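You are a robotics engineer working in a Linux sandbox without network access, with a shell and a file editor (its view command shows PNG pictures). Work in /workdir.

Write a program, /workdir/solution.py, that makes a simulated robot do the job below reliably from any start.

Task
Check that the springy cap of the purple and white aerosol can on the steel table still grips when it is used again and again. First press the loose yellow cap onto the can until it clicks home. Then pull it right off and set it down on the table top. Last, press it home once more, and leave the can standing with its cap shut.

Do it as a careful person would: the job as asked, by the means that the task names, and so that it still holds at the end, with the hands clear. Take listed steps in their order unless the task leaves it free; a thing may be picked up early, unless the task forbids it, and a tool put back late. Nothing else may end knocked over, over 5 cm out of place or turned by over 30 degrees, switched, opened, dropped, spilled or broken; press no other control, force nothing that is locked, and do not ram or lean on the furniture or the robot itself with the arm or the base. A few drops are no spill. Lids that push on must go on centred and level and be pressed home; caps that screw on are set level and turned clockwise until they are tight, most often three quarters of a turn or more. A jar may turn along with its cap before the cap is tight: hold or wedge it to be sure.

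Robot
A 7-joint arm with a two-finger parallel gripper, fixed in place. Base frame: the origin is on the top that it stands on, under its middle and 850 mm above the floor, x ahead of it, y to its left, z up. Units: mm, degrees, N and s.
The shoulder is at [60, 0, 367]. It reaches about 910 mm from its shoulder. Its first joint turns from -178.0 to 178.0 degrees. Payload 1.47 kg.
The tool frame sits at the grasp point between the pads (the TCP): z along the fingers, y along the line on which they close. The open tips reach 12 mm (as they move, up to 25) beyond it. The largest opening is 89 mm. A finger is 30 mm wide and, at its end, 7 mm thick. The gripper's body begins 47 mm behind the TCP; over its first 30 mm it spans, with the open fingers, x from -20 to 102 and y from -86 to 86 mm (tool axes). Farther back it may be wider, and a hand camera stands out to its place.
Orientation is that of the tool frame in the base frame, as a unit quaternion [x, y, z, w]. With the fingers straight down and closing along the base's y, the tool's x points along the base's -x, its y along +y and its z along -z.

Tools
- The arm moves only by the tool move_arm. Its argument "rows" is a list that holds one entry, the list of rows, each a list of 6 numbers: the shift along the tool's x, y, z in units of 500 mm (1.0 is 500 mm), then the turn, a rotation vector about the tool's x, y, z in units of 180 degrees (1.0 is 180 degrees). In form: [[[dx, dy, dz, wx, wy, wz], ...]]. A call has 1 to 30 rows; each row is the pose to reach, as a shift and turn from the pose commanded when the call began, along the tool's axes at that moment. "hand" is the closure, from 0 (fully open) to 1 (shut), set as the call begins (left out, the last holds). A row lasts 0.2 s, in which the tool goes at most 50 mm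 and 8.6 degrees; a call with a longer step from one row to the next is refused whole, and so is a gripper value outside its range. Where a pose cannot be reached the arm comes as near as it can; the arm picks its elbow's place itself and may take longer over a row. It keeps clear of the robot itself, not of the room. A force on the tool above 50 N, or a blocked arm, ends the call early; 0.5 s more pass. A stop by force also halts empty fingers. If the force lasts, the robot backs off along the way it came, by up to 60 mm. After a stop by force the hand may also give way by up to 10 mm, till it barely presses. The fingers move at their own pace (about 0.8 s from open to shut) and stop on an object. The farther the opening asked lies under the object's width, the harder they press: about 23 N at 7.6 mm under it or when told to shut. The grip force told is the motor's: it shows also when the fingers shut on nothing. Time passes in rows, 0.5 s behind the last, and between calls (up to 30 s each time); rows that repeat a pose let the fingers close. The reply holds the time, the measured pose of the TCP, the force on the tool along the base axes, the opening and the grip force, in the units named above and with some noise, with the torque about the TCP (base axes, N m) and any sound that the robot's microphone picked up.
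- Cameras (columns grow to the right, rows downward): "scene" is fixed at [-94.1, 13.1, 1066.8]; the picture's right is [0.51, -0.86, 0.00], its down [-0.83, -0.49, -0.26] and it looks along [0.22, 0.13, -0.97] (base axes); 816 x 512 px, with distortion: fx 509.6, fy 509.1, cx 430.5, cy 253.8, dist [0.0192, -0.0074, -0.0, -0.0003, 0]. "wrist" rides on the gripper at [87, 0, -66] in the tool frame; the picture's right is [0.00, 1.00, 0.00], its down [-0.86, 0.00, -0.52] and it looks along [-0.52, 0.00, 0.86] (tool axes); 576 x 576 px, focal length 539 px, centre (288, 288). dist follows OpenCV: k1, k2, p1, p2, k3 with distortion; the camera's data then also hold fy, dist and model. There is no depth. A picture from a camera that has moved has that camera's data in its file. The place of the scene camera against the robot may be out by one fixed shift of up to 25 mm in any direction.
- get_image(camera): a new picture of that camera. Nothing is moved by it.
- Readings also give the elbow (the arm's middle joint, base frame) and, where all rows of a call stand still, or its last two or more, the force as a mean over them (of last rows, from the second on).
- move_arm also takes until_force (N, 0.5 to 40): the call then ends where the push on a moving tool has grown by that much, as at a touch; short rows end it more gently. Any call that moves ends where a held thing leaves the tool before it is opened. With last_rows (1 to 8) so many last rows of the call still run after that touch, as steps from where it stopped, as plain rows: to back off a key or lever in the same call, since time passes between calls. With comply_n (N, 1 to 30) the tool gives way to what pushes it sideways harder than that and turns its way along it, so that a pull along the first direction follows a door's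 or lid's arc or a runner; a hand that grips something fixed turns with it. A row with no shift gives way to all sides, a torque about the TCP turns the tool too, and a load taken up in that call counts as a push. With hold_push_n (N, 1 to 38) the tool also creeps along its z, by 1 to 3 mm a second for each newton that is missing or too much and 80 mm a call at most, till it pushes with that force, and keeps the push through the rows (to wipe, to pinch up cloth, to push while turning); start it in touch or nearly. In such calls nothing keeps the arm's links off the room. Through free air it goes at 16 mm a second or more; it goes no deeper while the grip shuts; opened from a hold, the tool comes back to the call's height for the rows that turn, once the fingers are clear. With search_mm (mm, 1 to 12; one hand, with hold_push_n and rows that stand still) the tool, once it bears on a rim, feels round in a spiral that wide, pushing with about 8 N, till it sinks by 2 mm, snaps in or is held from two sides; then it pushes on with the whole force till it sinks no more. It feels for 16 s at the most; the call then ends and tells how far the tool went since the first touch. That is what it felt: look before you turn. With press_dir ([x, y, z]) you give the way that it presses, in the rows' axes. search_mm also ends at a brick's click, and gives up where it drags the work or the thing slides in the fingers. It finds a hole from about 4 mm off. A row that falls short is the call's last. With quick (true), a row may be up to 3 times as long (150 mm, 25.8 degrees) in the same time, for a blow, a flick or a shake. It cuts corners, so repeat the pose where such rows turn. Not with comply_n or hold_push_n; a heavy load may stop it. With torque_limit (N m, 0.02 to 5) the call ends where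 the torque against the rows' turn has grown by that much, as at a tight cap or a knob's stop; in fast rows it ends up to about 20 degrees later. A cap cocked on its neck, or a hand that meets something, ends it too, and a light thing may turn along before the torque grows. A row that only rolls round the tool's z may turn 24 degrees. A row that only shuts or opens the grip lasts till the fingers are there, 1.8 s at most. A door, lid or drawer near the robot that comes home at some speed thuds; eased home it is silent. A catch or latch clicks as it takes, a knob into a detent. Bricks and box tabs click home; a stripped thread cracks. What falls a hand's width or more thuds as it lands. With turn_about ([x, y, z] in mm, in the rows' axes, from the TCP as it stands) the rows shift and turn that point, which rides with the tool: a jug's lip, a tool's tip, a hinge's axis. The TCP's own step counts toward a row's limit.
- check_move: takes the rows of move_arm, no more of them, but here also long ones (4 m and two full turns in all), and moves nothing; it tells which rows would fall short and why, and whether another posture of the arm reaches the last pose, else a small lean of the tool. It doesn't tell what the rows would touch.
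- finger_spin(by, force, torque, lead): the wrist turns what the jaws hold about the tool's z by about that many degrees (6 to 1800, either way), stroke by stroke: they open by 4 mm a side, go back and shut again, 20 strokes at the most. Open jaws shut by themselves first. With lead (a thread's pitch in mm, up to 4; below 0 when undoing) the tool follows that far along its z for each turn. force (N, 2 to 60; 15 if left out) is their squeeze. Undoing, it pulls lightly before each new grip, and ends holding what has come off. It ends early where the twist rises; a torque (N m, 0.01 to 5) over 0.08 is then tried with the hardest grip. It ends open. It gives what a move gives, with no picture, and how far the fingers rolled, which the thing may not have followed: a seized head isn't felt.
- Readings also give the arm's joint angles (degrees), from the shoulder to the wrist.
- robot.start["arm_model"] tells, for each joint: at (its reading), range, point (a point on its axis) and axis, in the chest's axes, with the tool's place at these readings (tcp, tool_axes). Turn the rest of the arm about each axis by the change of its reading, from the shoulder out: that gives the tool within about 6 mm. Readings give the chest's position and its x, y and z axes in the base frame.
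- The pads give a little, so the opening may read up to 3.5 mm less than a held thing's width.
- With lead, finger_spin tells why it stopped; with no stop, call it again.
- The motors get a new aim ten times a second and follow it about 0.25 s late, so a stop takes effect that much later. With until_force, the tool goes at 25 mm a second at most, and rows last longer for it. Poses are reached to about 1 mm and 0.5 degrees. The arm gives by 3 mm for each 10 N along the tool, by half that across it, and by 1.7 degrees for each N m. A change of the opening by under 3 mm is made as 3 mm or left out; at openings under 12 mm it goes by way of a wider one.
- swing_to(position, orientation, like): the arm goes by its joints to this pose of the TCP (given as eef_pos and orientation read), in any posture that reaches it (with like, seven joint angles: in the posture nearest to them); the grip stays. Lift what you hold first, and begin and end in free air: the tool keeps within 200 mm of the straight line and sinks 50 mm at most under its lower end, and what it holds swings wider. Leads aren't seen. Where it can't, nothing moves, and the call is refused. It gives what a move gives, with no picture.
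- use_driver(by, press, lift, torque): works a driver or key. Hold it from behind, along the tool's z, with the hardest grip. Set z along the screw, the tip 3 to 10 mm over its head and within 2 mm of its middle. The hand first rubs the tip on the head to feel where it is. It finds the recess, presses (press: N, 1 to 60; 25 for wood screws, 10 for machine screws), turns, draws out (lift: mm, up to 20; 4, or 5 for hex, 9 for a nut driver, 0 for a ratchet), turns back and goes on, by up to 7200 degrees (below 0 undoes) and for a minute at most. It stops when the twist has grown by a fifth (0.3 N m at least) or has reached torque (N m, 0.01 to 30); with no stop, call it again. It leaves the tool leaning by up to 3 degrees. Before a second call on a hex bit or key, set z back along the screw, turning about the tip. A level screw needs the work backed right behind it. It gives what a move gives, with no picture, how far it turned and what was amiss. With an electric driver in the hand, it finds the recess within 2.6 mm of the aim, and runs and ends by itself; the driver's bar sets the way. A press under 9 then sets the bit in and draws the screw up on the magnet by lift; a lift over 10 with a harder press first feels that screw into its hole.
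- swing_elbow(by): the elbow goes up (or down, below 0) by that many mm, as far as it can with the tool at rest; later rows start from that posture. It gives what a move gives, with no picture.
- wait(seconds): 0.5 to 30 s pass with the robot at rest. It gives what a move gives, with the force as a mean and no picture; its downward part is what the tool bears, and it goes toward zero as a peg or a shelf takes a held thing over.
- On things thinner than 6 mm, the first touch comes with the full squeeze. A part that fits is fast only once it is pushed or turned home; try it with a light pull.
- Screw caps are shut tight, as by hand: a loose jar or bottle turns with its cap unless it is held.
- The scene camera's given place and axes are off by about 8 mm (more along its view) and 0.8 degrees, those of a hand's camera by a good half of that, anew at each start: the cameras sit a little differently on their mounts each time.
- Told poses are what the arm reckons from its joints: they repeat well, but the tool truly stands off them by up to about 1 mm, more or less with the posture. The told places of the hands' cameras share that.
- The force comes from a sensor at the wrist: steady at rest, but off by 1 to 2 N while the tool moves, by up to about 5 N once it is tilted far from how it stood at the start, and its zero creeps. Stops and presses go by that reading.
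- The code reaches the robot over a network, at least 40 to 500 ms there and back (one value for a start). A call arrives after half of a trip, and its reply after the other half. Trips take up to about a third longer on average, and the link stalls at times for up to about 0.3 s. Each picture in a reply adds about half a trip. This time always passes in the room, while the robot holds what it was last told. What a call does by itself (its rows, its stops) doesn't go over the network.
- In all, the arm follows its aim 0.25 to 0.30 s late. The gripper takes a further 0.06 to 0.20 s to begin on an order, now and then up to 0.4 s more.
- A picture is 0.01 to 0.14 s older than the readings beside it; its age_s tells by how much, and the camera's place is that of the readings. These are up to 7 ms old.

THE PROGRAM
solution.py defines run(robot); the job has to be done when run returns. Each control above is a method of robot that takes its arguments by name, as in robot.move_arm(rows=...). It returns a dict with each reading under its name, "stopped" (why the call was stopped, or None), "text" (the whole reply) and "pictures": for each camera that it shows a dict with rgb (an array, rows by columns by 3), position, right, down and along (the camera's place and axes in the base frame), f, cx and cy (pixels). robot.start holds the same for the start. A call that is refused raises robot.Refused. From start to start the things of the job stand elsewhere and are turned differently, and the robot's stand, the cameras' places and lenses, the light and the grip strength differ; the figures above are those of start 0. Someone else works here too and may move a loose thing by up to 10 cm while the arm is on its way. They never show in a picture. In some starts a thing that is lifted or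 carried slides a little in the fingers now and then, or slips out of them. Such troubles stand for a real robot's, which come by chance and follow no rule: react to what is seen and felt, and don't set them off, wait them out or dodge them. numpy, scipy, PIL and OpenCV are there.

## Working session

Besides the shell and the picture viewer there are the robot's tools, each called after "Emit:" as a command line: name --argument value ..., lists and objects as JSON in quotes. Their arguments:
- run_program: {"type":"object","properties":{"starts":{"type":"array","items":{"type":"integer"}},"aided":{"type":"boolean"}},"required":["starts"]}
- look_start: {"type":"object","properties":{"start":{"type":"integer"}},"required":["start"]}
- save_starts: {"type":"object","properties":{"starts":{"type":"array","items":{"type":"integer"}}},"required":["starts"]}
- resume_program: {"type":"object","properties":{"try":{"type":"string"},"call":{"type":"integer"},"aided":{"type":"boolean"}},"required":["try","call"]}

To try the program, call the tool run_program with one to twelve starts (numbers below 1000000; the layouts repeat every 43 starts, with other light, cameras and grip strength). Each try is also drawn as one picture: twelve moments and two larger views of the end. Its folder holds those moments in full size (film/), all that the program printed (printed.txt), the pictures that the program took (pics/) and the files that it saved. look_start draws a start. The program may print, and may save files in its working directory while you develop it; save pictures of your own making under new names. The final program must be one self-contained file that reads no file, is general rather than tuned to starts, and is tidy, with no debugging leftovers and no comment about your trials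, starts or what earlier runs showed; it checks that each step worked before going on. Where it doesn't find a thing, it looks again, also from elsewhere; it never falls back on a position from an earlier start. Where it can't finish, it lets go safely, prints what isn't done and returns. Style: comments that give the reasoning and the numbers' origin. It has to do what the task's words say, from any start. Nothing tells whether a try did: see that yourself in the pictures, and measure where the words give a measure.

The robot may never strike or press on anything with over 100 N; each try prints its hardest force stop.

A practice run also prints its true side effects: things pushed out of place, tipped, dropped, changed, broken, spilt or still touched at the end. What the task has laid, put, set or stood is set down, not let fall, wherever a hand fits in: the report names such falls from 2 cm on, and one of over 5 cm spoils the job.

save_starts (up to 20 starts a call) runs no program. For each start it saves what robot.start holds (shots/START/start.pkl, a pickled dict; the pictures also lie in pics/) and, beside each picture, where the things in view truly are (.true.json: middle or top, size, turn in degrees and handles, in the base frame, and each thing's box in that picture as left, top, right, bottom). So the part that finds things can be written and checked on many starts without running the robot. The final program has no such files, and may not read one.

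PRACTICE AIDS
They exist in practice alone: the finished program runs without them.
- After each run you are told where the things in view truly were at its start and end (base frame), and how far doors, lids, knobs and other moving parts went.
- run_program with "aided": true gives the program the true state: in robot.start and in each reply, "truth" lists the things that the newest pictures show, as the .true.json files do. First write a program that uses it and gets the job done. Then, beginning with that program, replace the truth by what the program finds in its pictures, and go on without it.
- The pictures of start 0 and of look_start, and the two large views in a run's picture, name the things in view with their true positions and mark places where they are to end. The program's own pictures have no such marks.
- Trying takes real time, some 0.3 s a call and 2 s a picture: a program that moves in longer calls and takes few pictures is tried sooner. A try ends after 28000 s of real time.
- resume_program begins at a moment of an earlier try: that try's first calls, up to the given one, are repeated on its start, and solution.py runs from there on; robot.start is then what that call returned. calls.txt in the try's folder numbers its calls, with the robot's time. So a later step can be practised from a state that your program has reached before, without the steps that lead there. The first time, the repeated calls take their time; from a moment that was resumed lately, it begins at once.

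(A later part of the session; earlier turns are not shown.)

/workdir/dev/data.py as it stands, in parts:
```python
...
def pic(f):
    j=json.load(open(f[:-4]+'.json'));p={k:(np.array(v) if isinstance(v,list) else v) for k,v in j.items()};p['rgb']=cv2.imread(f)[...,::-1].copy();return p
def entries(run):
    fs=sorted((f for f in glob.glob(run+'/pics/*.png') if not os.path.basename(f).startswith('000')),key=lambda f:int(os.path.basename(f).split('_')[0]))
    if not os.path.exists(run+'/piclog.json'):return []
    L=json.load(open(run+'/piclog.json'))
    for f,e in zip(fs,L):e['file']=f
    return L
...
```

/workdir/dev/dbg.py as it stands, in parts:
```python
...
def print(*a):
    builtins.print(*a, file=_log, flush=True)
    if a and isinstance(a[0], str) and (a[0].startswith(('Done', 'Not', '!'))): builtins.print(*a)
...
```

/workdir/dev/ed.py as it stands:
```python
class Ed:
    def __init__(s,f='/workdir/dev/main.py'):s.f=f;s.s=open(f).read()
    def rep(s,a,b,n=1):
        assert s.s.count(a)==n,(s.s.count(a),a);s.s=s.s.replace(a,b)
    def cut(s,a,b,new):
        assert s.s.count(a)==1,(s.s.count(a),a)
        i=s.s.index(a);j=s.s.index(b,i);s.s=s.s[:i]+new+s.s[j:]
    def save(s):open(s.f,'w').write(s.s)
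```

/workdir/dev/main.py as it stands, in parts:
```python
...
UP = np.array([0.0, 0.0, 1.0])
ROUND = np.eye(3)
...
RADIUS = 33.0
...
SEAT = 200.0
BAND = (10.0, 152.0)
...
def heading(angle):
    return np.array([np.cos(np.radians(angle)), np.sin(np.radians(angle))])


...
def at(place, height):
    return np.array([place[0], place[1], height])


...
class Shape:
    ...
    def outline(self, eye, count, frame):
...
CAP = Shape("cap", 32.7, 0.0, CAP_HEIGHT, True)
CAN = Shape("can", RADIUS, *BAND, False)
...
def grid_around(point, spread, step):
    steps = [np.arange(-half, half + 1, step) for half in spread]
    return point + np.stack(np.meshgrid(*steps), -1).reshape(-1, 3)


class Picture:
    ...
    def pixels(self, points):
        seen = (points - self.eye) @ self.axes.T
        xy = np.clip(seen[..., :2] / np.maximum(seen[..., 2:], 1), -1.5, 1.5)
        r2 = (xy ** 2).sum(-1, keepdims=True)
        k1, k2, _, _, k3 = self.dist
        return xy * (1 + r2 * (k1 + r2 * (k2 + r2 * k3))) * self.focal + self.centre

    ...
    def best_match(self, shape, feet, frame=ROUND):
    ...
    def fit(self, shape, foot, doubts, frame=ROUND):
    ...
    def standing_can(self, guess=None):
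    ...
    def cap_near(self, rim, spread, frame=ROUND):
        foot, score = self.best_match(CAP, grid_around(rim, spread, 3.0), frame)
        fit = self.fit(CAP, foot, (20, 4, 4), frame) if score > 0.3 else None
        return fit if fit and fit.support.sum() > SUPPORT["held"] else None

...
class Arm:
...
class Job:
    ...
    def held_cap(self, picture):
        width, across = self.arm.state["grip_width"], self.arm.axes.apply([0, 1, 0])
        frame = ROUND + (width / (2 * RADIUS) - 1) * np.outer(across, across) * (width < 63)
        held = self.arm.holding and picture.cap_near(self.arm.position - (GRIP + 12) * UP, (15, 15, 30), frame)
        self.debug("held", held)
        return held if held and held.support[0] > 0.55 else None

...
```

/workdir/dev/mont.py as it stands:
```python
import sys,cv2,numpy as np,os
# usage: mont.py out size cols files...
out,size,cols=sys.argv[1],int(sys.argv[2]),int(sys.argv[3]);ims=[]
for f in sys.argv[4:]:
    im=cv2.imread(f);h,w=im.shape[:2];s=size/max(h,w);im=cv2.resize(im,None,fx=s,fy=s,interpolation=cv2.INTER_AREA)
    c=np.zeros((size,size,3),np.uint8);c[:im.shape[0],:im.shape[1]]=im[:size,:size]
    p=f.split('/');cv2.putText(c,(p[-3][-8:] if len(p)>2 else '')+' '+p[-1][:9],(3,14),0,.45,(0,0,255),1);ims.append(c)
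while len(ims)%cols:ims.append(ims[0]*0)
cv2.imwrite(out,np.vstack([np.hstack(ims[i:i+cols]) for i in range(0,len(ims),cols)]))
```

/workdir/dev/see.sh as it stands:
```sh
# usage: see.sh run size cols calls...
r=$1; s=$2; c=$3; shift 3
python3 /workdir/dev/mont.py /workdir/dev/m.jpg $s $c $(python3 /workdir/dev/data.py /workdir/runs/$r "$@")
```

View /workdir/dev/m.jpg

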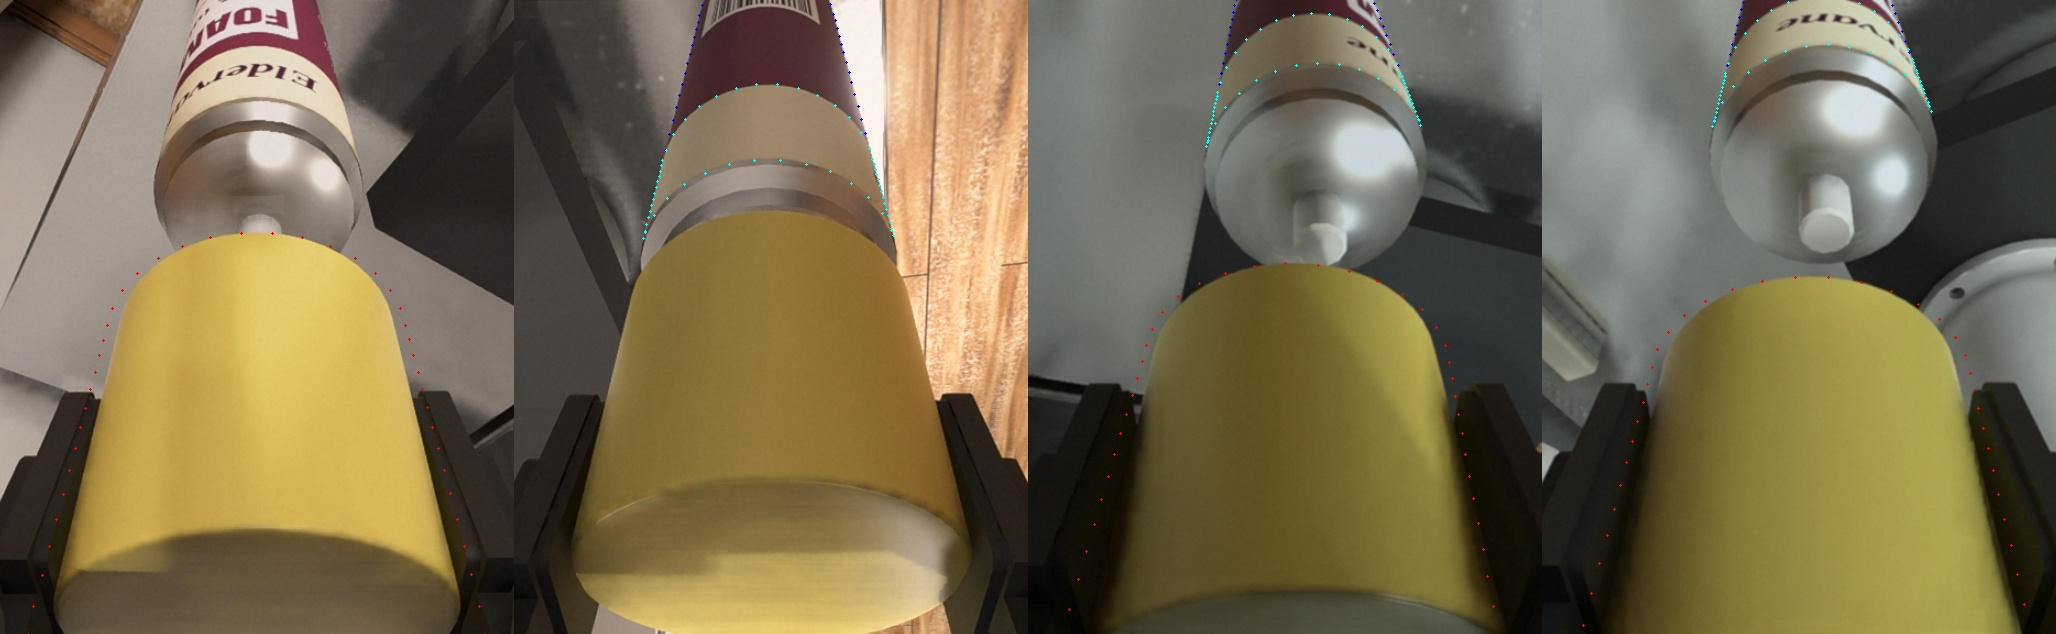

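```bash
cd /workdir/dev && cat t17.py; cat data.py; time python3 t17.py main | tail -30; nproc
```

```text
# line-up error against the truth at the last picture before each press
import sys,importlib
from data import *
M=importlib.import_module(sys.argv[1]);globals().update(vars(M))
np.set_printoptions(precision=1,suppress=True,linewidth=200)
E=[]
for run in sorted(glob.glob('../runs/04[58]*')+glob.glob('../runs/051*')):
    for e in entries(run):
        T=e['truth']
        if e['cam']=='wrist' and 'line_up' in e['where'] and len(T)==2 and e['p'][2]<275 and T['lid']['centre'][2]>235:
            P=Picture(pic(e['file']));c=np.array(T['aerosol can']['centre']);l=np.array(T['lid']['centre']);can=P.standing_can(c)
            J=Job.__new__(Job);J.arm=Arm.__new__(Arm);J.arm.state={'eef_pos':e['p'],'orientation':e['q'],'grip_width':e['w']};J.arm.holding=True
            held=J.held_cap(P)
            if not can or not held: print(run,e['n'],'none');continue
            seat=can.foot+SEAT*can.axis;true=l-30*UP-at(c,200)
            err=held.foot-seat-true;x=heading(J.arm.yaw)
            E.append([err[:2]@x,err[1]*x[0]-err[0]*x[1],err[2]])
            if abs(E[-1][0])>1.7 or abs(E[-1][2])>2.7:print(run,e["n"],np.array(E[-1]),T["lid"]["tilt"],e["w"],held.support,can.support,e["p"][2])
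E=np.array(E);print(len(E),'mean',E.mean(0),'sd',E.std(0).round(2),'max',abs(E).max(0))
import glob,json,os,numpy as np,cv2
def pic(f):
    j=json.load(open(f[:-4]+'.json'));p={k:(np.array(v) if isinstance(v,list) else v) for k,v in j.items()};p['rgb']=cv2.imread(f)[...,::-1].copy();return p
def entries(run):
    fs=sorted((f for f in glob.glob(run+'/pics/*.png') if not os.path.basename(f).startswith('000')),key=lambda f:int(os.path.basename(f).split('_')[0]))
    if not os.path.exists(run+'/piclog.json'):return []
    L=json.load(open(run+'/piclog.json'))
    for f,e in zip(fs,L):e['file']=f
    return L
if __name__=='__main__':
    import sys
    print(' '.join(e['file'] for e in entries(sys.argv[1]) if str(e['n']) in sys.argv[2:]))
../runs/045_start27 46 [ 2.4 -0.5 -0.8] 177 57.8 [0.9 0.3 0.  0.6] [0.1 0.9 0.8 0.5 1.  0.8 0.6 0.8] 259.3
../runs/045_start27 48 [ 1.9  0.  -1.1] 178 57.8 [0.8 0.3 0.  0.6] [0.1 0.8 0.8 0.4 1.  0.8 0.6 0.8] 252.9
../runs/045_start27 54 [-1.4 -0.1 -4.2] 177 58.7 [0.7 0.4 0.  0.5] [0.  0.8 0.8 0.4 1.  0.9 0.7 0.9] 249.6
../runs/045_start27 56 [-3.2 -0.3 -3.5] 177 58.7 [0.7 0.5 0.  0.5] [0.  0.9 0.8 0.5 1.  0.9 0.7 0.9] 249.1
../runs/045_start27 58 [-3.4 -0.3 -2.1] 176 58.7 [0.7 0.4 0.  0.5] [0.  0.8 0.9 0.6 1.  0.9 0.6 0.9] 248.3
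../runs/045_start27 89 [ 5.3 -0.7  1.9] 175 56.8 [1.  0.1 0.  0.6] [0.  0.8 0.8 0.5 1.  0.8 0.6 0.8] 260.3
../runs/045_start27 91 [ 2.9  0.4 -0.1] 176 57.1 [0.7 0.4 0.  0.6] [0.  0.9 0.8 0.5 1.  0.8 0.3 0.8] 253.1
../runs/045_start27 97 [-13.   -2.3 -10.4] 174 60.4 [0.8 0.4 0.  0.2] [0.1 0.9 0.8 0.4 0.9 0.9 0.7 0.9] 246.5
../runs/045_start27 99 [-15.5  -3.4 -10.7] 174 60.4 [0.8 0.4 0.  0.2] [0.  0.9 0.8 0.  1.  0.8 0.1 0.4] 247.0
../runs/045_start27 101 none
../runs/045_start35 79 [-1.9 -0.1 -1.2] 5 64.4 [1.  0.9 0.  1. ] [0.5 0.7 0.8 0.6 1.  0.8 0.2 0.9] 245.6
../runs/045_start35 81 [-2.6 -0.1 -0.6] 5 64.4 [1.  0.9 0.  1. ] [0.7 0.7 0.8 0.6 1.  0.8 0.2 0.9] 246.4
../runs/048_start1 86 [-0.2  0.4 -3.1] 0 64.7 [0.8 0.1 0.  0.7] [0.2 0.8 0.8 0.7 0.9 0.9 0.1 0.9] 251.9
../runs/051_start5 145 [-2.3  0.6  0.2] 4 64.3 [1.  0.8 0.  0.8] [0.2 1.  0.9 0.9 1.  1.  0.4 1. ] 251.2
../runs/051_start5 147 [-2.   0.2 -0.5] 4 64.3 [1.  0.8 0.  0.8] [0.3 0.9 0.8 1.  0.9 0.9 0.1 0.9] 254.7
../runs/051_start7 91 [-1.9 -0.3 -0.3] 3 64.4 [1.  0.3 0.  0.8] [0.1 0.9 0.7 1.  0.9 0.9 0.6 0.9] 256.2
70 mean [-0.6 -0.1 -1.2] sd [2.7 0.7 1.8] max [15.5  3.4 10.7]
2
real	0m29.415s
user	0m29.125s
sys	0m0.338s
```

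```bash
cd /workdir/dev && cp main.py main_v5.py && cat > t19.py <<'E'
# held-cap fit over all logged pictures with the cap truly upright in the fingers
import sys,importlib
from multiprocessing import Pool
from data import *
M=importlib.import_module(sys.argv[1])
for a in sys.argv[2:]: exec(a,vars(M))
globals().update({k:v for k,v in vars(M).items() if not k.startswith('__')})
np.set_printoptions(precision=1,suppress=True,linewidth=200)
S=[]
for run in sorted(glob.glob('../runs/04[5-9]*')+glob.glob('../runs/0[5-9]*')):
    for e in entries(run):
        T=e['truth']
        if e['cam']=='wrist' and 'line_up' in e['where'] and 'find' not in e['where'] and len(T)==2 and 'file' in e and T['lid']['centre'][2]>235 and T['lid']['tilt']<10 and e['w']<70:S.append((run,e))
def one(a):
    run,e=a;T=e['truth']
    P=Picture(pic(e['file']));c=np.array(T['aerosol can']['centre']);l=np.array(T['lid']['centre']);can=P.standing_can(c)
    J=Job.__new__(Job);J.arm=Arm.__new__(Arm);J.arm.state={'eef_pos':e['p'],'orientation':e['q'],'grip_width':e['w']};J.arm.holding=True
    held=J.held_cap(P)
    if not can or not held: return (run[8:],e['n'],'can' if not can else '','held' if not held else ''),None
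    seat=can.foot+SEAT*can.axis;true=l-30*held.axis*(T['lid']['tilt']>1)-30*UP*(T['lid']['tilt']<=1)-at(c,200)
    err=held.foot-seat-true;x=heading(J.arm.yaw)
    return (run[8:],e['n']),[err[:2]@x,err[1]*x[0]-err[0]*x[1],err[2],np.degrees(np.arccos(held.axis[2]))-T['lid']['tilt'],e['p'][2],held.support[0],held.support.sum()]
R=Pool(2).map(one,S)
print('none',[r[0] for r in R if r[1] is None])
E=np.array([r[1] for r in R if r[1]])
for name,m in(('low',E[:,4]<275),('high',E[:,4]>=275)):
    F=E[m];print(name,len(F),'mean',F[:,:4].mean(0),'sd',F[:,:4].std(0).round(2),'max',abs(F[:,:4]).max(0),'min sup',F[:,5:].min(0))
print([(r[0],np.round(r[1][:4],1).tolist()) for r in R if r[1] and r[1][4]<275 and np.hypot(*r[1][:2])>1.7])
E
time python3 t19.py main; python3 t19.py main SHARP=5
```

```text
none [('057_start13', 25, '', 'held'), ('057_start13', 177, '', 'held'), ('057_start18', 25, 'can', ''), ('057_start18', 43, '', 'held'), ('057_start18', 66, 'can', ''), ('057_start18', 76, '', 'held'), ('057_start29', 25, 'can', '')]
low 127 mean [-0.2 -0.1 -0.9  0.3] sd [0.7 0.5 0.8 0.8] max [2.8 1.1 4.5 3.8] min sup [0.6 1.4]
high 96 mean [ 1.5 -0.2  1.1  0.3] sd [1.1 0.6 1.5 0.8] max [6.4 2.1 8.4 3.4] min sup [0.6 1.3]
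[(('046_start27', 32), [1.5, -1.1, -0.4, 0.6]), (('051_start7', 89), [-1.6, -1.0, -1.6, -1.9]), (('057_start13', 58), [-1.9, -0.2, -2.5, 2.2]), (('057_start13', 60), [-1.8, -0.8, -2.9, 2.3]), (('057_start23', 76), [-2.8, -1.0, -4.5, -3.8]), (('057_start23', 78), [-2.0, -0.7, -3.4, -3.7])]
none [('051_start7', 20, '', 'held'), ('057_start18', 25, 'can', ''), ('057_start18', 43, '', 'held'), ('057_start18', 66, 'can', ''), ('057_start18', 76, '', 'held'), ('057_start23', 78, '', 'held'), ('057_start29', 25, 'can', '')]
low 126 mean [-0.3 -0.1 -1.1  0.6] sd [0.8 0.5 1.2 1.1] max [3.5 1.1 8.4 6.2] min sup [0.6 1.2]
high 97 mean [ 1.4 -0.2  0.7  0.7] sd [1.2 0.6 2.  1.4] max [6.4 2.1 8.4 5.7] min sup [0.6 1.3]
[(('046_start27', 32), [1.5, -1.1, -0.5, 0.6]), (('051_start7', 89), [-1.7, -1.0, -1.7, -1.8]), (('051_start7', 91), [-2.2, -0.9, -2.0, -1.6]), (('056_start22', 99), [-2.2, 0.0, -4.6, 3.1]), (('057_start13', 58), [-3.1, -0.2, -5.8, 3.5]), (('057_start13', 60), [-2.3, -0.3, -5.0, 3.7]), (('057_start13', 177), [-3.5, -0.8, -8.4, 6.2]), (('057_start23', 76), [-2.9, -1.1, -4.6, -3.5])]
real	0m44.522s
user	1m25.010s
sys	0m1.745s
```

```bash
cd /workdir/dev && python3 - <<'E'
from ed import Ed
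e=Ed()
e.rep('''COLLAR = Shape("collar", RADIUS, BAND[1], 194.0, False)
''','''COLLAR = Shape("collar", RADIUS, BAND[1], 194.0, False)
SKIRT = Shape("skirt", CAP.radius, 0.0, SK, False)
''')
e.rep('SHARP = 10\n','SHARP = 10\nSK = 55.0\nTD = 4\n')
e.rep("self.tint = {CAP: excess, CAN:","self.tint = {CAP: excess, SKIRT: excess, CAN:")
e.cut("    def cap_near(self","    def tipped_caps",'''    def cap_near(self, rim, spread, part=CAP, frame=ROUND):
        foot, score = self.best_match(CAP, grid_around(rim, spread, 3.0), frame)
        return self.fit(part, foot, (20, TD, TD), frame) if score > 0.3 else None

''')
e.rep("(15, 15, 30), frame)","(15, 15, 30), SKIRT, frame)")
e.save()
E
python3 t19.py main; python3 t19.py main TD=2; python3 t19.py main TD=1
```

```text
none [('046_start18', 30, '', 'held'), ('046_start18', 32, '', 'held'), ('047_start18', 91, '', 'held'), ('047_start18', 93, '', 'held'), ('056_start6', 18, '', 'held'), ('057_start13', 177, '', 'held'), ('057_start18', 25, 'can', ''), ('057_start18', 66, 'can', 'held'), ('057_start23', 78, '', 'held'), ('057_start29', 25, 'can', '')]
low 124 mean [-0.1 -0.1 -0.8  0.4] sd [0.7 0.5 0.7 0.8] max [2.9 1.1 4.4 3.8] min sup [0.6 1.2]
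high 96 mean [ 1.6 -0.2  1.1  0.5] sd [1.1 0.7 1.6 1. ] max [6.4 2.1 8.4 3.3] min sup [0.6 1. ]
[(('046_start18', 34), [2.9, -1.1, 0.9, 3.4]), (('046_start27', 32), [1.6, -1.1, -0.4, 0.6]), (('051_start7', 89), [-1.7, -1.0, -1.8, -1.8]), (('051_start7', 91), [-2.3, -0.9, -2.1, -1.5]), (('057_start13', 60), [-1.5, -0.8, -2.8, 2.6]), (('057_start23', 76), [-2.7, -1.0, -4.4, -3.8])]
none [('046_start18', 30, '', 'held'), ('046_start18', 34, '', 'held'), ('056_start15', 21, '', 'held'), ('056_start15', 75, '', 'held'), ('057_start13', 177, '', 'held'), ('057_start18', 25, 'can', 'held'), ('057_start18', 66, 'can', ''), ('057_start23', 78, '', 'held'), ('057_start29', 25, 'can', '')]
low 126 mean [-0.2 -0.1 -0.8  0.2] sd [0.7 0.5 0.7 0.7] max [2.7 1.1 4.4 3.8] min sup [0.6 1.4]
high 95 mean [ 1.6 -0.1  1.2  0.2] sd [1.1 0.6 1.5 0.8] max [6.1 2.2 8.4 3.1] min sup [0.6 1. ]
[(('046_start27', 32), [1.6, -1.1, -0.4, 0.6]), (('051_start7', 89), [-1.7, -1.0, -1.7, -1.9]), (('051_start7', 91), [-2.3, -0.9, -2.1, -1.6]), (('057_start13', 58), [-2.0, -0.1, -2.7, 1.9]), (('057_start13', 60), [-1.9, -0.8, -3.0, 2.2]), (('057_start23', 76), [-2.7, -1.0, -4.4, -3.8])]
none [('045_start35', 22, '', 'held'), ('046_start18', 30, '', 'held'), ('047_start3', 88, '', 'held'), ('047_start3', 108, '', 'held'), ('051_start5', 145, '', 'held'), ('051_start5', 147, '', 'held'), ('057_start18', 25, 'can', 'held'), ('057_start18', 66, 'can', 'held'), ('057_start29', 25, 'can', '')]
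low 127 mean [-0.2 -0.1 -0.7 -0.1] sd [0.7 0.5 0.7 0.9] max [2.7 1.1 4.4 3.8] min sup [0.6 1.1]
high 94 mean [ 1.5 -0.2  1.2 -0.1] sd [1.1 0.6 1.5 1. ] max [5.8 2.3 8.3 4.4] min sup [0.6 1. ]
[(('046_start27', 32), [1.6, -1.1, -0.4, 0.5]), (('051_start7', 91), [-1.6, -0.7, -1.3, -2.1]), (('057_start13', 60), [-2.5, -0.1, -3.1, -0.3]), (('057_start23', 76), [-2.7, -1.0, -4.4, -3.8]), (('057_start23', 78), [-2.0, -0.7, -3.4, -3.8])]
```

```bash
cd /workdir/dev && cat > t20.py <<'E'
import sys
from data import *
import main
for a in sys.argv[1:]:
    if '=' in a: exec(a,vars(main))
from main import *
np.set_printoptions(precision=1,suppress=True,linewidth=200)
out=[]
for a in sys.argv[1:]:
  if '=' in a: continue
  run,ns=a.split(':');run=glob.glob('../runs/'+run.replace('_','_start'))[0]
  for e in entries(run):
    if str(e['n']) in ns.split(','):
        d=pic(e['file']);P=Picture(d);w=e['w'];across=Rotation.from_quat(e['q']).apply([0,1,0])
        frame=ROUND+(w/66-1)*np.outer(across,across)*(w<63)
        foot,score=P.best_match(CAP,grid_around(np.array(e['p'])-45*UP,(15,15,30),3.),frame)
        f=P.fit(SKIRT,foot,(20,TD,TD),frame)
        print(a,e['n'],w,'start',foot-e['p'],round(score,2),'fit',f and (f.foot-e['p'],np.degrees(f.axis[:2]),f.support),'true',np.array(e['truth']['lid']['centre'])-30*UP-e['p'],e['truth']['lid']['tilt'])
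        im=d['rgb'][...,::-1].copy()
        for p in P.pixels(CAP.outline(P.eye-foot,14,frame)+foot).reshape(-1,2):cv2.circle(im,tuple(int(round(x)) for x in p),1,(255,0,0),-1)
        if f:
            Rm=frame@Rotation.align_vectors([f.axis],[UP])[0].as_matrix().T
            for p in P.pixels(SKIRT.outline(P.eye-f.foot,14,Rm)+f.foot).reshape(-1,2):cv2.circle(im,tuple(int(round(x)) for x in p),1,(0,0,255),-1)
        out.append(im[150:,60:-60])
cv2.imwrite('m.jpg',np.hstack(out))
E
python3 t20.py 046_18:30 056_6:18 057_13:177 057_23:78
```

```text
046_18:30 30 64.5 start [  0.   0. -45.] 0.92 fit (array([  1.6,  -0.4, -42.3]), array([-2.8,  1.3]), array([0.4, 1. , 0.1, 0.3])) true [  0.5  -0.4 -38.9] 0
056_6:18 18 60.7 start [ -3.   0. -36.] 0.96 fit (array([ -2.3,  -0.2, -35.3]), array([1.1, 2.4]), array([0.4, 0.8, 0.4, 0.3])) true [  0.6   1.7 -33.1] 1
057_13:177 177 64.4 start [  0.  -6. -33.] 0.84 fit (array([ -2.7,   1.7, -41.6]), array([2.1, 5.9]), array([0.3, 0.2, 0.1, 0.4])) true [ -2.8   7.3 -38. ] 0
057_23:78 78 64.4 start [ -3.  -3. -27.] 0.71 fit (array([ -3. ,   2.5, -29.2]), array([0.1, 0.6]), array([0.5, 0.4, 0. , 0.7])) true [  1.6   6.2 -32.2] 4
```

View /workdir/dev/m.jpg

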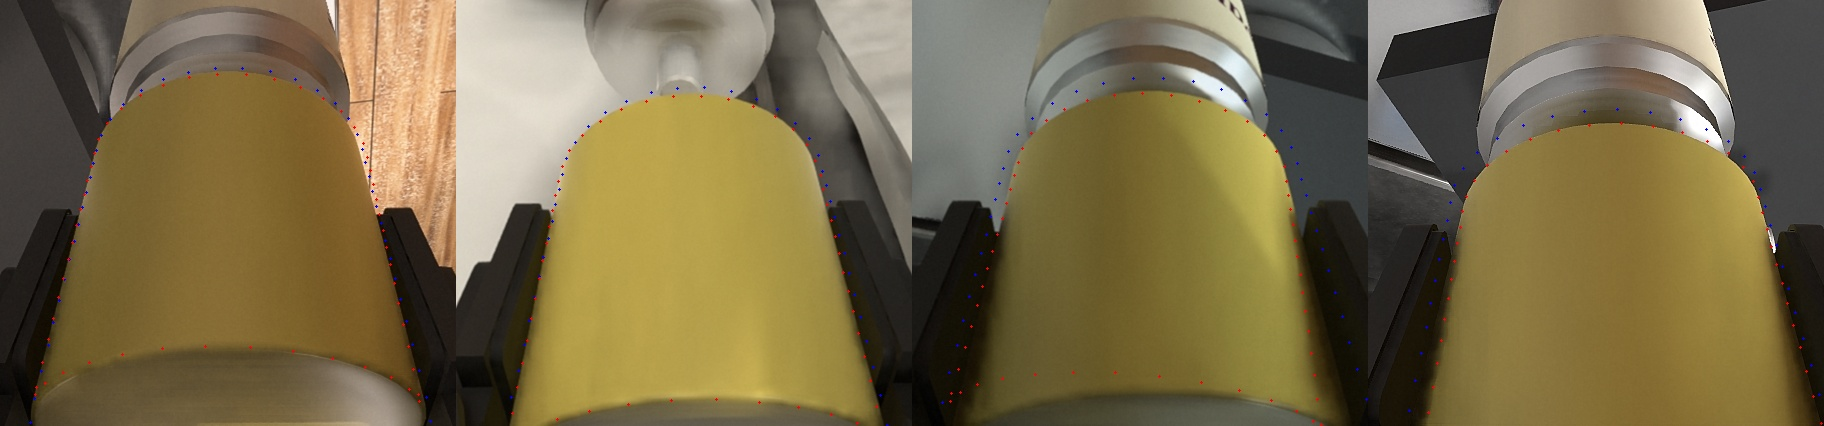

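```bash
cd /workdir/dev && python3 - <<'E'
from ed import Ed
e=Ed()
e.rep('TD = 4\n','TD = 4\nTS = 0.7\n')
e.rep('SK = 55.0','SK = 59.5')
e.rep("(20, TD, TD), frame)","(20, TS if part is SKIRT else 4, TD), frame)")
e.cut("        width, across = self.arm.state","        held = self.arm.holding and picture.cap_near",'''        width = self.arm.state["grip_width"]
        frame = Rotation.from_euler("z", -self.arm.yaw, degrees=True).as_matrix()
        frame[1] *= width / (2 * RADIUS) if width < 63 else 1
''')
e.save()
E
for v in SK=60 SK=59 SK=45 ; do echo $v; python3 t19.py main $v; done
```

```text
SK=60
none [('057_start18', 25, 'can', ''), ('057_start18', 66, 'can', ''), ('057_start23', 78, '', 'held'), ('057_start29', 25, 'can', '')]
low 129 mean [-0.2 -0.1 -0.7  0.3] sd [0.7 0.5 0.8 0.6] max [2.7 1.1 4.4 3.8] min sup [0.6 1.1]
high 97 mean [ 1.5 -0.1  1.1  0.3] sd [1.1 0.6 1.6 0.8] max [6.4 2.1 8.4 3.5] min sup [0.6 1.1]
[(('046_start27', 32), [1.5, -1.1, -0.4, 0.6]), (('057_start13', 58), [-2.6, 0.4, -4.2, 1.8]), (('057_start13', 60), [-2.3, -0.0, -3.7, 0.8]), (('057_start23', 76), [-2.7, -1.0, -4.4, -3.8])]
SK=59
none [('057_start18', 25, 'can', ''), ('057_start18', 66, 'can', ''), ('057_start23', 78, '', 'held'), ('057_start29', 25, 'can', '')]
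low 129 mean [-0.2 -0.1 -0.7  0.3] sd [0.7 0.5 0.8 0.6] max [2.7 1.1 4.4 3.8] min sup [0.6 1.1]
high 97 mean [ 1.5 -0.1  1.1  0.3] sd [1.1 0.6 1.6 0.8] max [6.4 2.1 8.4 3.5] min sup [0.6 1.1]
[(('046_start27', 32), [1.5, -1.1, -0.4, 0.6]), (('057_start13', 58), [-2.6, 0.4, -4.2, 1.8]), (('057_start13', 60), [-2.3, -0.0, -3.7, 0.8]), (('057_start23', 76), [-2.7, -1.0, -4.4, -3.8])]
SK=45
none [('057_start18', 25, 'can', ''), ('057_start18', 66, 'can', ''), ('057_start23', 78, '', 'held'), ('057_start29', 25, 'can', '')]
low 129 mean [-0.2 -0.1 -0.7  0.3] sd [0.7 0.5 0.8 0.6] max [2.7 1.1 4.4 3.8] min sup [0.6 1.1]
high 97 mean [ 1.5 -0.1  1.1  0.3] sd [1.1 0.6 1.6 0.8] max [6.4 2.1 8.4 3.5] min sup [0.6 1.1]
[(('046_start27', 32), [1.5, -1.1, -0.4, 0.6]), (('057_start13', 58), [-2.6, 0.4, -4.2, 1.8]), (('057_start13', 60), [-2.3, -0.0, -3.7, 0.8]), (('057_start23', 76), [-2.7, -1.0, -4.4, -3.8])]
```

```bash
cd /workdir/dev && for v in SKIRT.high=60 SKIRT.high=58.5 SKIRT.high=45 ; do echo $v; python3 t19.py main $v; done
```

```text
SKIRT.high=60
none [('057_start18', 25, 'can', ''), ('057_start18', 66, 'can', ''), ('057_start23', 78, '', 'held'), ('057_start29', 25, 'can', '')]
low 129 mean [-0.2 -0.1 -0.7  0.3] sd [0.7 0.5 0.7 0.6] max [2.8 1.1 4.5 3.8] min sup [0.6 1. ]
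high 97 mean [ 1.5 -0.1  1.   0.3] sd [1.1 0.6 1.6 0.9] max [6.4 2.  8.4 3.5] min sup [0.6 1.3]
[(('046_start27', 32), [1.5, -1.1, -0.4, 0.6]), (('057_start13', 60), [-2.3, -0.1, -3.5, 0.6]), (('057_start23', 76), [-2.8, -1.0, -4.5, -3.8])]
SKIRT.high=58.5
none [('057_start18', 25, 'can', ''), ('057_start18', 66, 'can', ''), ('057_start23', 78, '', 'held'), ('057_start29', 25, 'can', '')]
low 129 mean [-0.1 -0.1 -0.7  0.3] sd [0.6 0.5 0.6 0.7] max [2.5 1.2 4.  3.7] min sup [0.6 1.2]
high 97 mean [ 1.5 -0.1  1.1  0.3] sd [1.1 0.6 1.6 0.8] max [6.4 2.1 8.3 3.9] min sup [0.6 1.3]
[(('046_start27', 32), [1.6, -1.2, -0.4, 0.6]), (('057_start23', 76), [-2.5, -0.9, -4.0, -3.7])]
SKIRT.high=45
none [('057_start13', 177, '', 'held'), ('057_start18', 25, 'can', ''), ('057_start18', 66, 'can', ''), ('057_start29', 25, 'can', '')]
low 129 mean [-0.2 -0.1 -0.8  0.2] sd [0.7 0.5 0.8 0.8] max [2.9 1.1 4.5 3.7] min sup [0.6 1.1]
high 97 mean [ 1.5 -0.1  1.   0.3] sd [1.1 0.6 1.6 0.9] max [6.4 2.1 8.4 3.7] min sup [0.6 1.1]
[(('046_start27', 32), [1.5, -1.1, -0.4, 0.6]), (('057_start13', 58), [-2.2, 0.6, -3.4, 1.3]), (('057_start13', 60), [-2.1, -0.1, -3.6, 1.0]), (('057_start23', 76), [-2.9, -1.1, -4.5, -3.7]), (('057_start23', 78), [-2.0, -0.7, -3.3, -3.6])]
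```

```bash
cd /workdir/dev && cat t18.py; python3 t18.py 056 057 | cut -c1-420
```

```text
import glob,re,sys,json,numpy as np
from main import *
for run in sorted(sum((glob.glob('../runs/%s*'%a) for a in sys.argv[1:]),[])):
    L=open(run+('/log.txt' if glob.glob(run+'/log.txt') else '/printed.txt')).read().split('\n');S=[];k=0
    for l in L:
        m=re.match(r'\d+ t\d+ (\S*) \[(.*?)\] F \[(.*?)\]',l)
        if not m: continue
        w=m.group(1);p=np.array(m.group(2).split(),float);F=np.array(m.group(3).split(),float)
        if w.endswith('rub/stand_can'):k=0;S.append('|')
        elif w.endswith('pull_cap/rub'):
            k+=1
            if k==1:F0=F;p0=p
            elif k%2==0 and k<30:S.append(('POP' if 'pop' in l else '%.1f'%np.hypot(*(F-F0)[:2])))
    if S:
        e=[e for e in json.load(open(run+'/piclog.json')) if e['where']=='pull_cap/note'];y=''
        if e:
            x=Rotation.from_quat(e[0]['q']).apply([1,0,0]);p=np.array(e[0]['p']);n=p[:2]-np.clip(p[:2],PLATE_LOW,PLATE_HIGH);y='%4.0f'%wrap(np.degrees(np.arctan2(x[1],x[0])-np.arctan2(n[1],n[0])))
        print(run[8:].replace('start',''),y,' '.join(S))
056_11   54 | 0.2 0.2 0.5 0.5 0.2 POP
056_15   -9 | 0.3 0.1 0.1 0.4 0.4 0.9 0.6 POP
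056_17   51 | 0.2 0.2 0.6 1.1 POP
056_21    2 | 0.4 0.2 0.5 2.2 0.6 1.7 1.6 1.7 1.1 1.3 1.5 1.1 1.5 1.2 | 0.4 0.4 0.4 1.8 1.6 1.4 2.1 0.7 0.3 1.1 1.2 1.3 1.5 1.7 | 0.3 0.2 POP
056_22  -42 | 0.2 0.2 POP
056_3   47 | 0.3 0.0 0.1 0.1 0.7 POP
056_6  117 | 0.4 0.1 0.2 0.4 POP
057_12  -41 | 0.2 0.1 0.1 POP
057_13   18 | 0.9 0.1 1.5 0.1 1.1 1.0 1.0 0.1 | 0.1 0.4 1.3 1.2 1.1 1.4 0.6 | 1.0 0.8 1.2 1.5 0.2 1.6 0.1 | 0.5 POP
057_14   21 | 0.3 POP
057_16  -45 | 0.3 0.2 0.3 POP
057_21    0 | 0.7 0.6 0.6 1.3 1.6 0.5 1.1 1.4 0.4 | 0.2 0.5 0.6 0.7 1.6 0.5 1.2 1.5 1.1 0.1 | 0.2 0.2 0.4 1.7 0.4 1.2 1.2 1.5 0.2 | 0.1 0.1 1.0 0.9 1.1 1.0 1.3 1.1 0.9 0.5 0.7 0.9 1.1 0.5 | 0.3 0.2 0.3 POP
057_23  -12 | 0.6 POP
057_29   21 | 0.1 POP
057_37  -42 | 0.1 0.1 0.1 1.6 0.8 1.5 1.7 0.2 1.2 0.6 | 0.2 0.0 1.0 1.6 0.2 1.6 0.2 POP
```

```bash
cd /workdir/dev && sh see.sh 057_start18 576 3 98 101 5; ls ../runs/057_start18/film; cat ../runs/057_start18/printed.txt | head -20
```

```text
00_0s.png
01_4s.png
02_26s.png
03_38s.png
04_45s.png
05_48s.png
06_72s.png
07_88s.png
08_104s.png
09_120s.png
10_142s.png
11_155s.png
Not done: the arm cannot get there
```

View /workdir/dev/m.jpg

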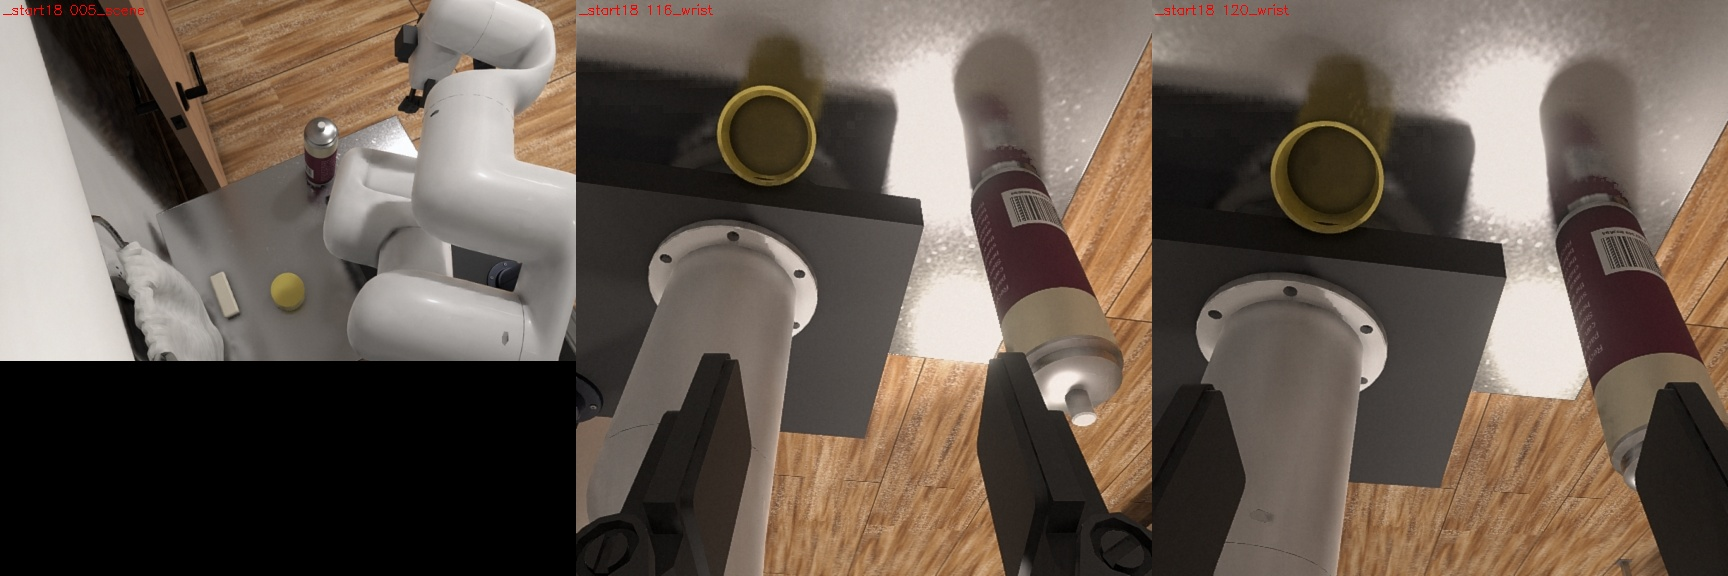

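View /workdir/runs/057_start18/film.png

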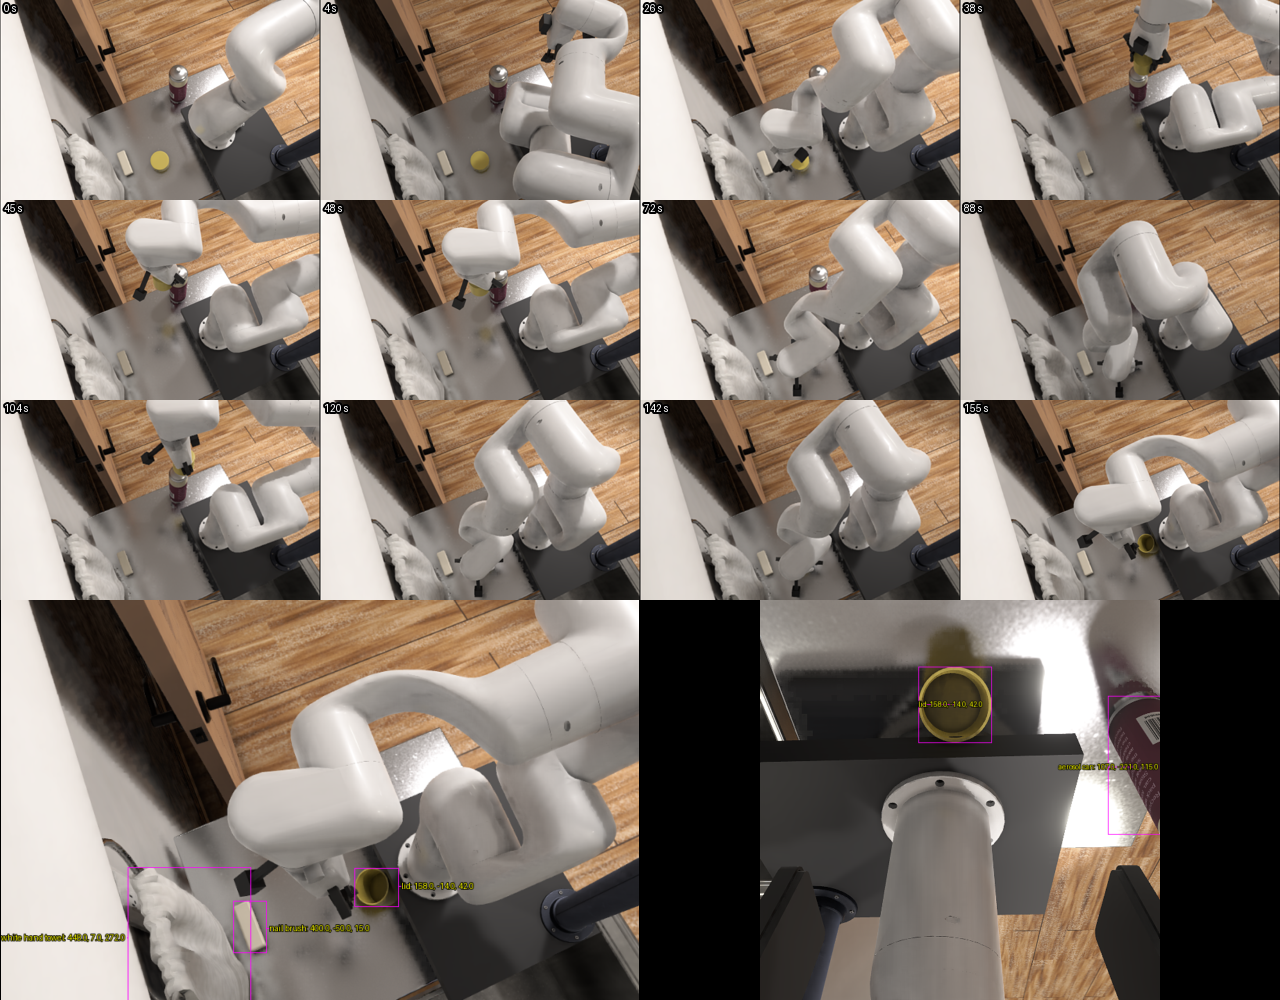

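```bash
cd /workdir/dev && python3 - <<'E'
from data import *
from main import *
np.set_printoptions(precision=1,suppress=True,linewidth=200)
es={e['n']:e for e in entries('../runs/057_start18')}
def ray(n,px):
    P=Picture(pic(es[n]['file']));d=np.r_[(np.array(px)-P.centre)/P.focal,1]@P.axes;return P.eye,d/np.linalg.norm(d)
def tri(a,b):
    (o1,d1),(o2,d2)=a,b;t=np.linalg.lstsq(np.c_[d1,-d2],o2-o1,rcond=None)[0];return o1+t[0]*d1,o2+t[1]*d2
print('top',tri(ray(98,(923-576,226)),ray(101,(1505-1152,277))))
print('bottom',tri(ray(98,(920-576,199)),ray(101,(1502-1152,244))))
print('bolt',tri(ray(98,(733-576,237)),ray(101,(1290-1152,291))))
for n,px in((98,(923-576,226)),(98,(920-576,199)),(101,(1505-1152,277)),(101,(1502-1152,244))):
    o,d=ray(n,px);print(n,[o+d*(z-o[2])/d[2] for z in(0,25,50,75,100)])
out=[]
for n in(98,101):
    im=pic(es[n]['file'])['rgb'][...,::-1].astype(float);im=np.clip((im/255)**0.5*330,0,255).astype(np.uint8);out.append(cv2.resize(im[20:340,60:460],None,fx=2.2,fy=2.2))
cv2.imwrite('m.jpg',np.hstack(out))
E
```

```text
top (array([ 131.5, -129.7,   89.6]), array([ 131.4, -129.4,   89.6]))
bottom (array([ 136.6, -128.4,   63.2]), array([ 136.7, -128.6,   63.2]))
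bolt (array([108.4,   1.8,  99.3]), array([108.5,   2.1,  99.3]))
98 [array([  69. , -151.2,    0. ]), array([  86.4, -145.2,   25. ]), array([ 103.8, -139.2,   50. ]), array([ 121.3, -133.2,   75. ]), array([ 138.7, -127.2,  100. ])]
98 [array([  96.9, -142.1,    0. ]), array([ 112.6, -136.6,   25. ]), array([ 128.3, -131.2,   50. ]), array([ 144. , -125.8,   75. ]), array([ 159.7, -120.4,  100. ])]
101 [array([  54.1, -156.2,    0. ]), array([  75.6, -148.7,   25. ]), array([  97.2, -141.3,   50. ]), array([ 118.8, -133.8,   75. ]), array([ 140.3, -126.3,  100. ])]
101 [array([  88.6, -145.5,    0. ]), array([ 107.6, -138.8,   25. ]), array([ 126.7, -132.1,   50. ]), array([ 145.7, -125.5,   75. ]), array([ 164.7, -118.8,  100. ])]
```

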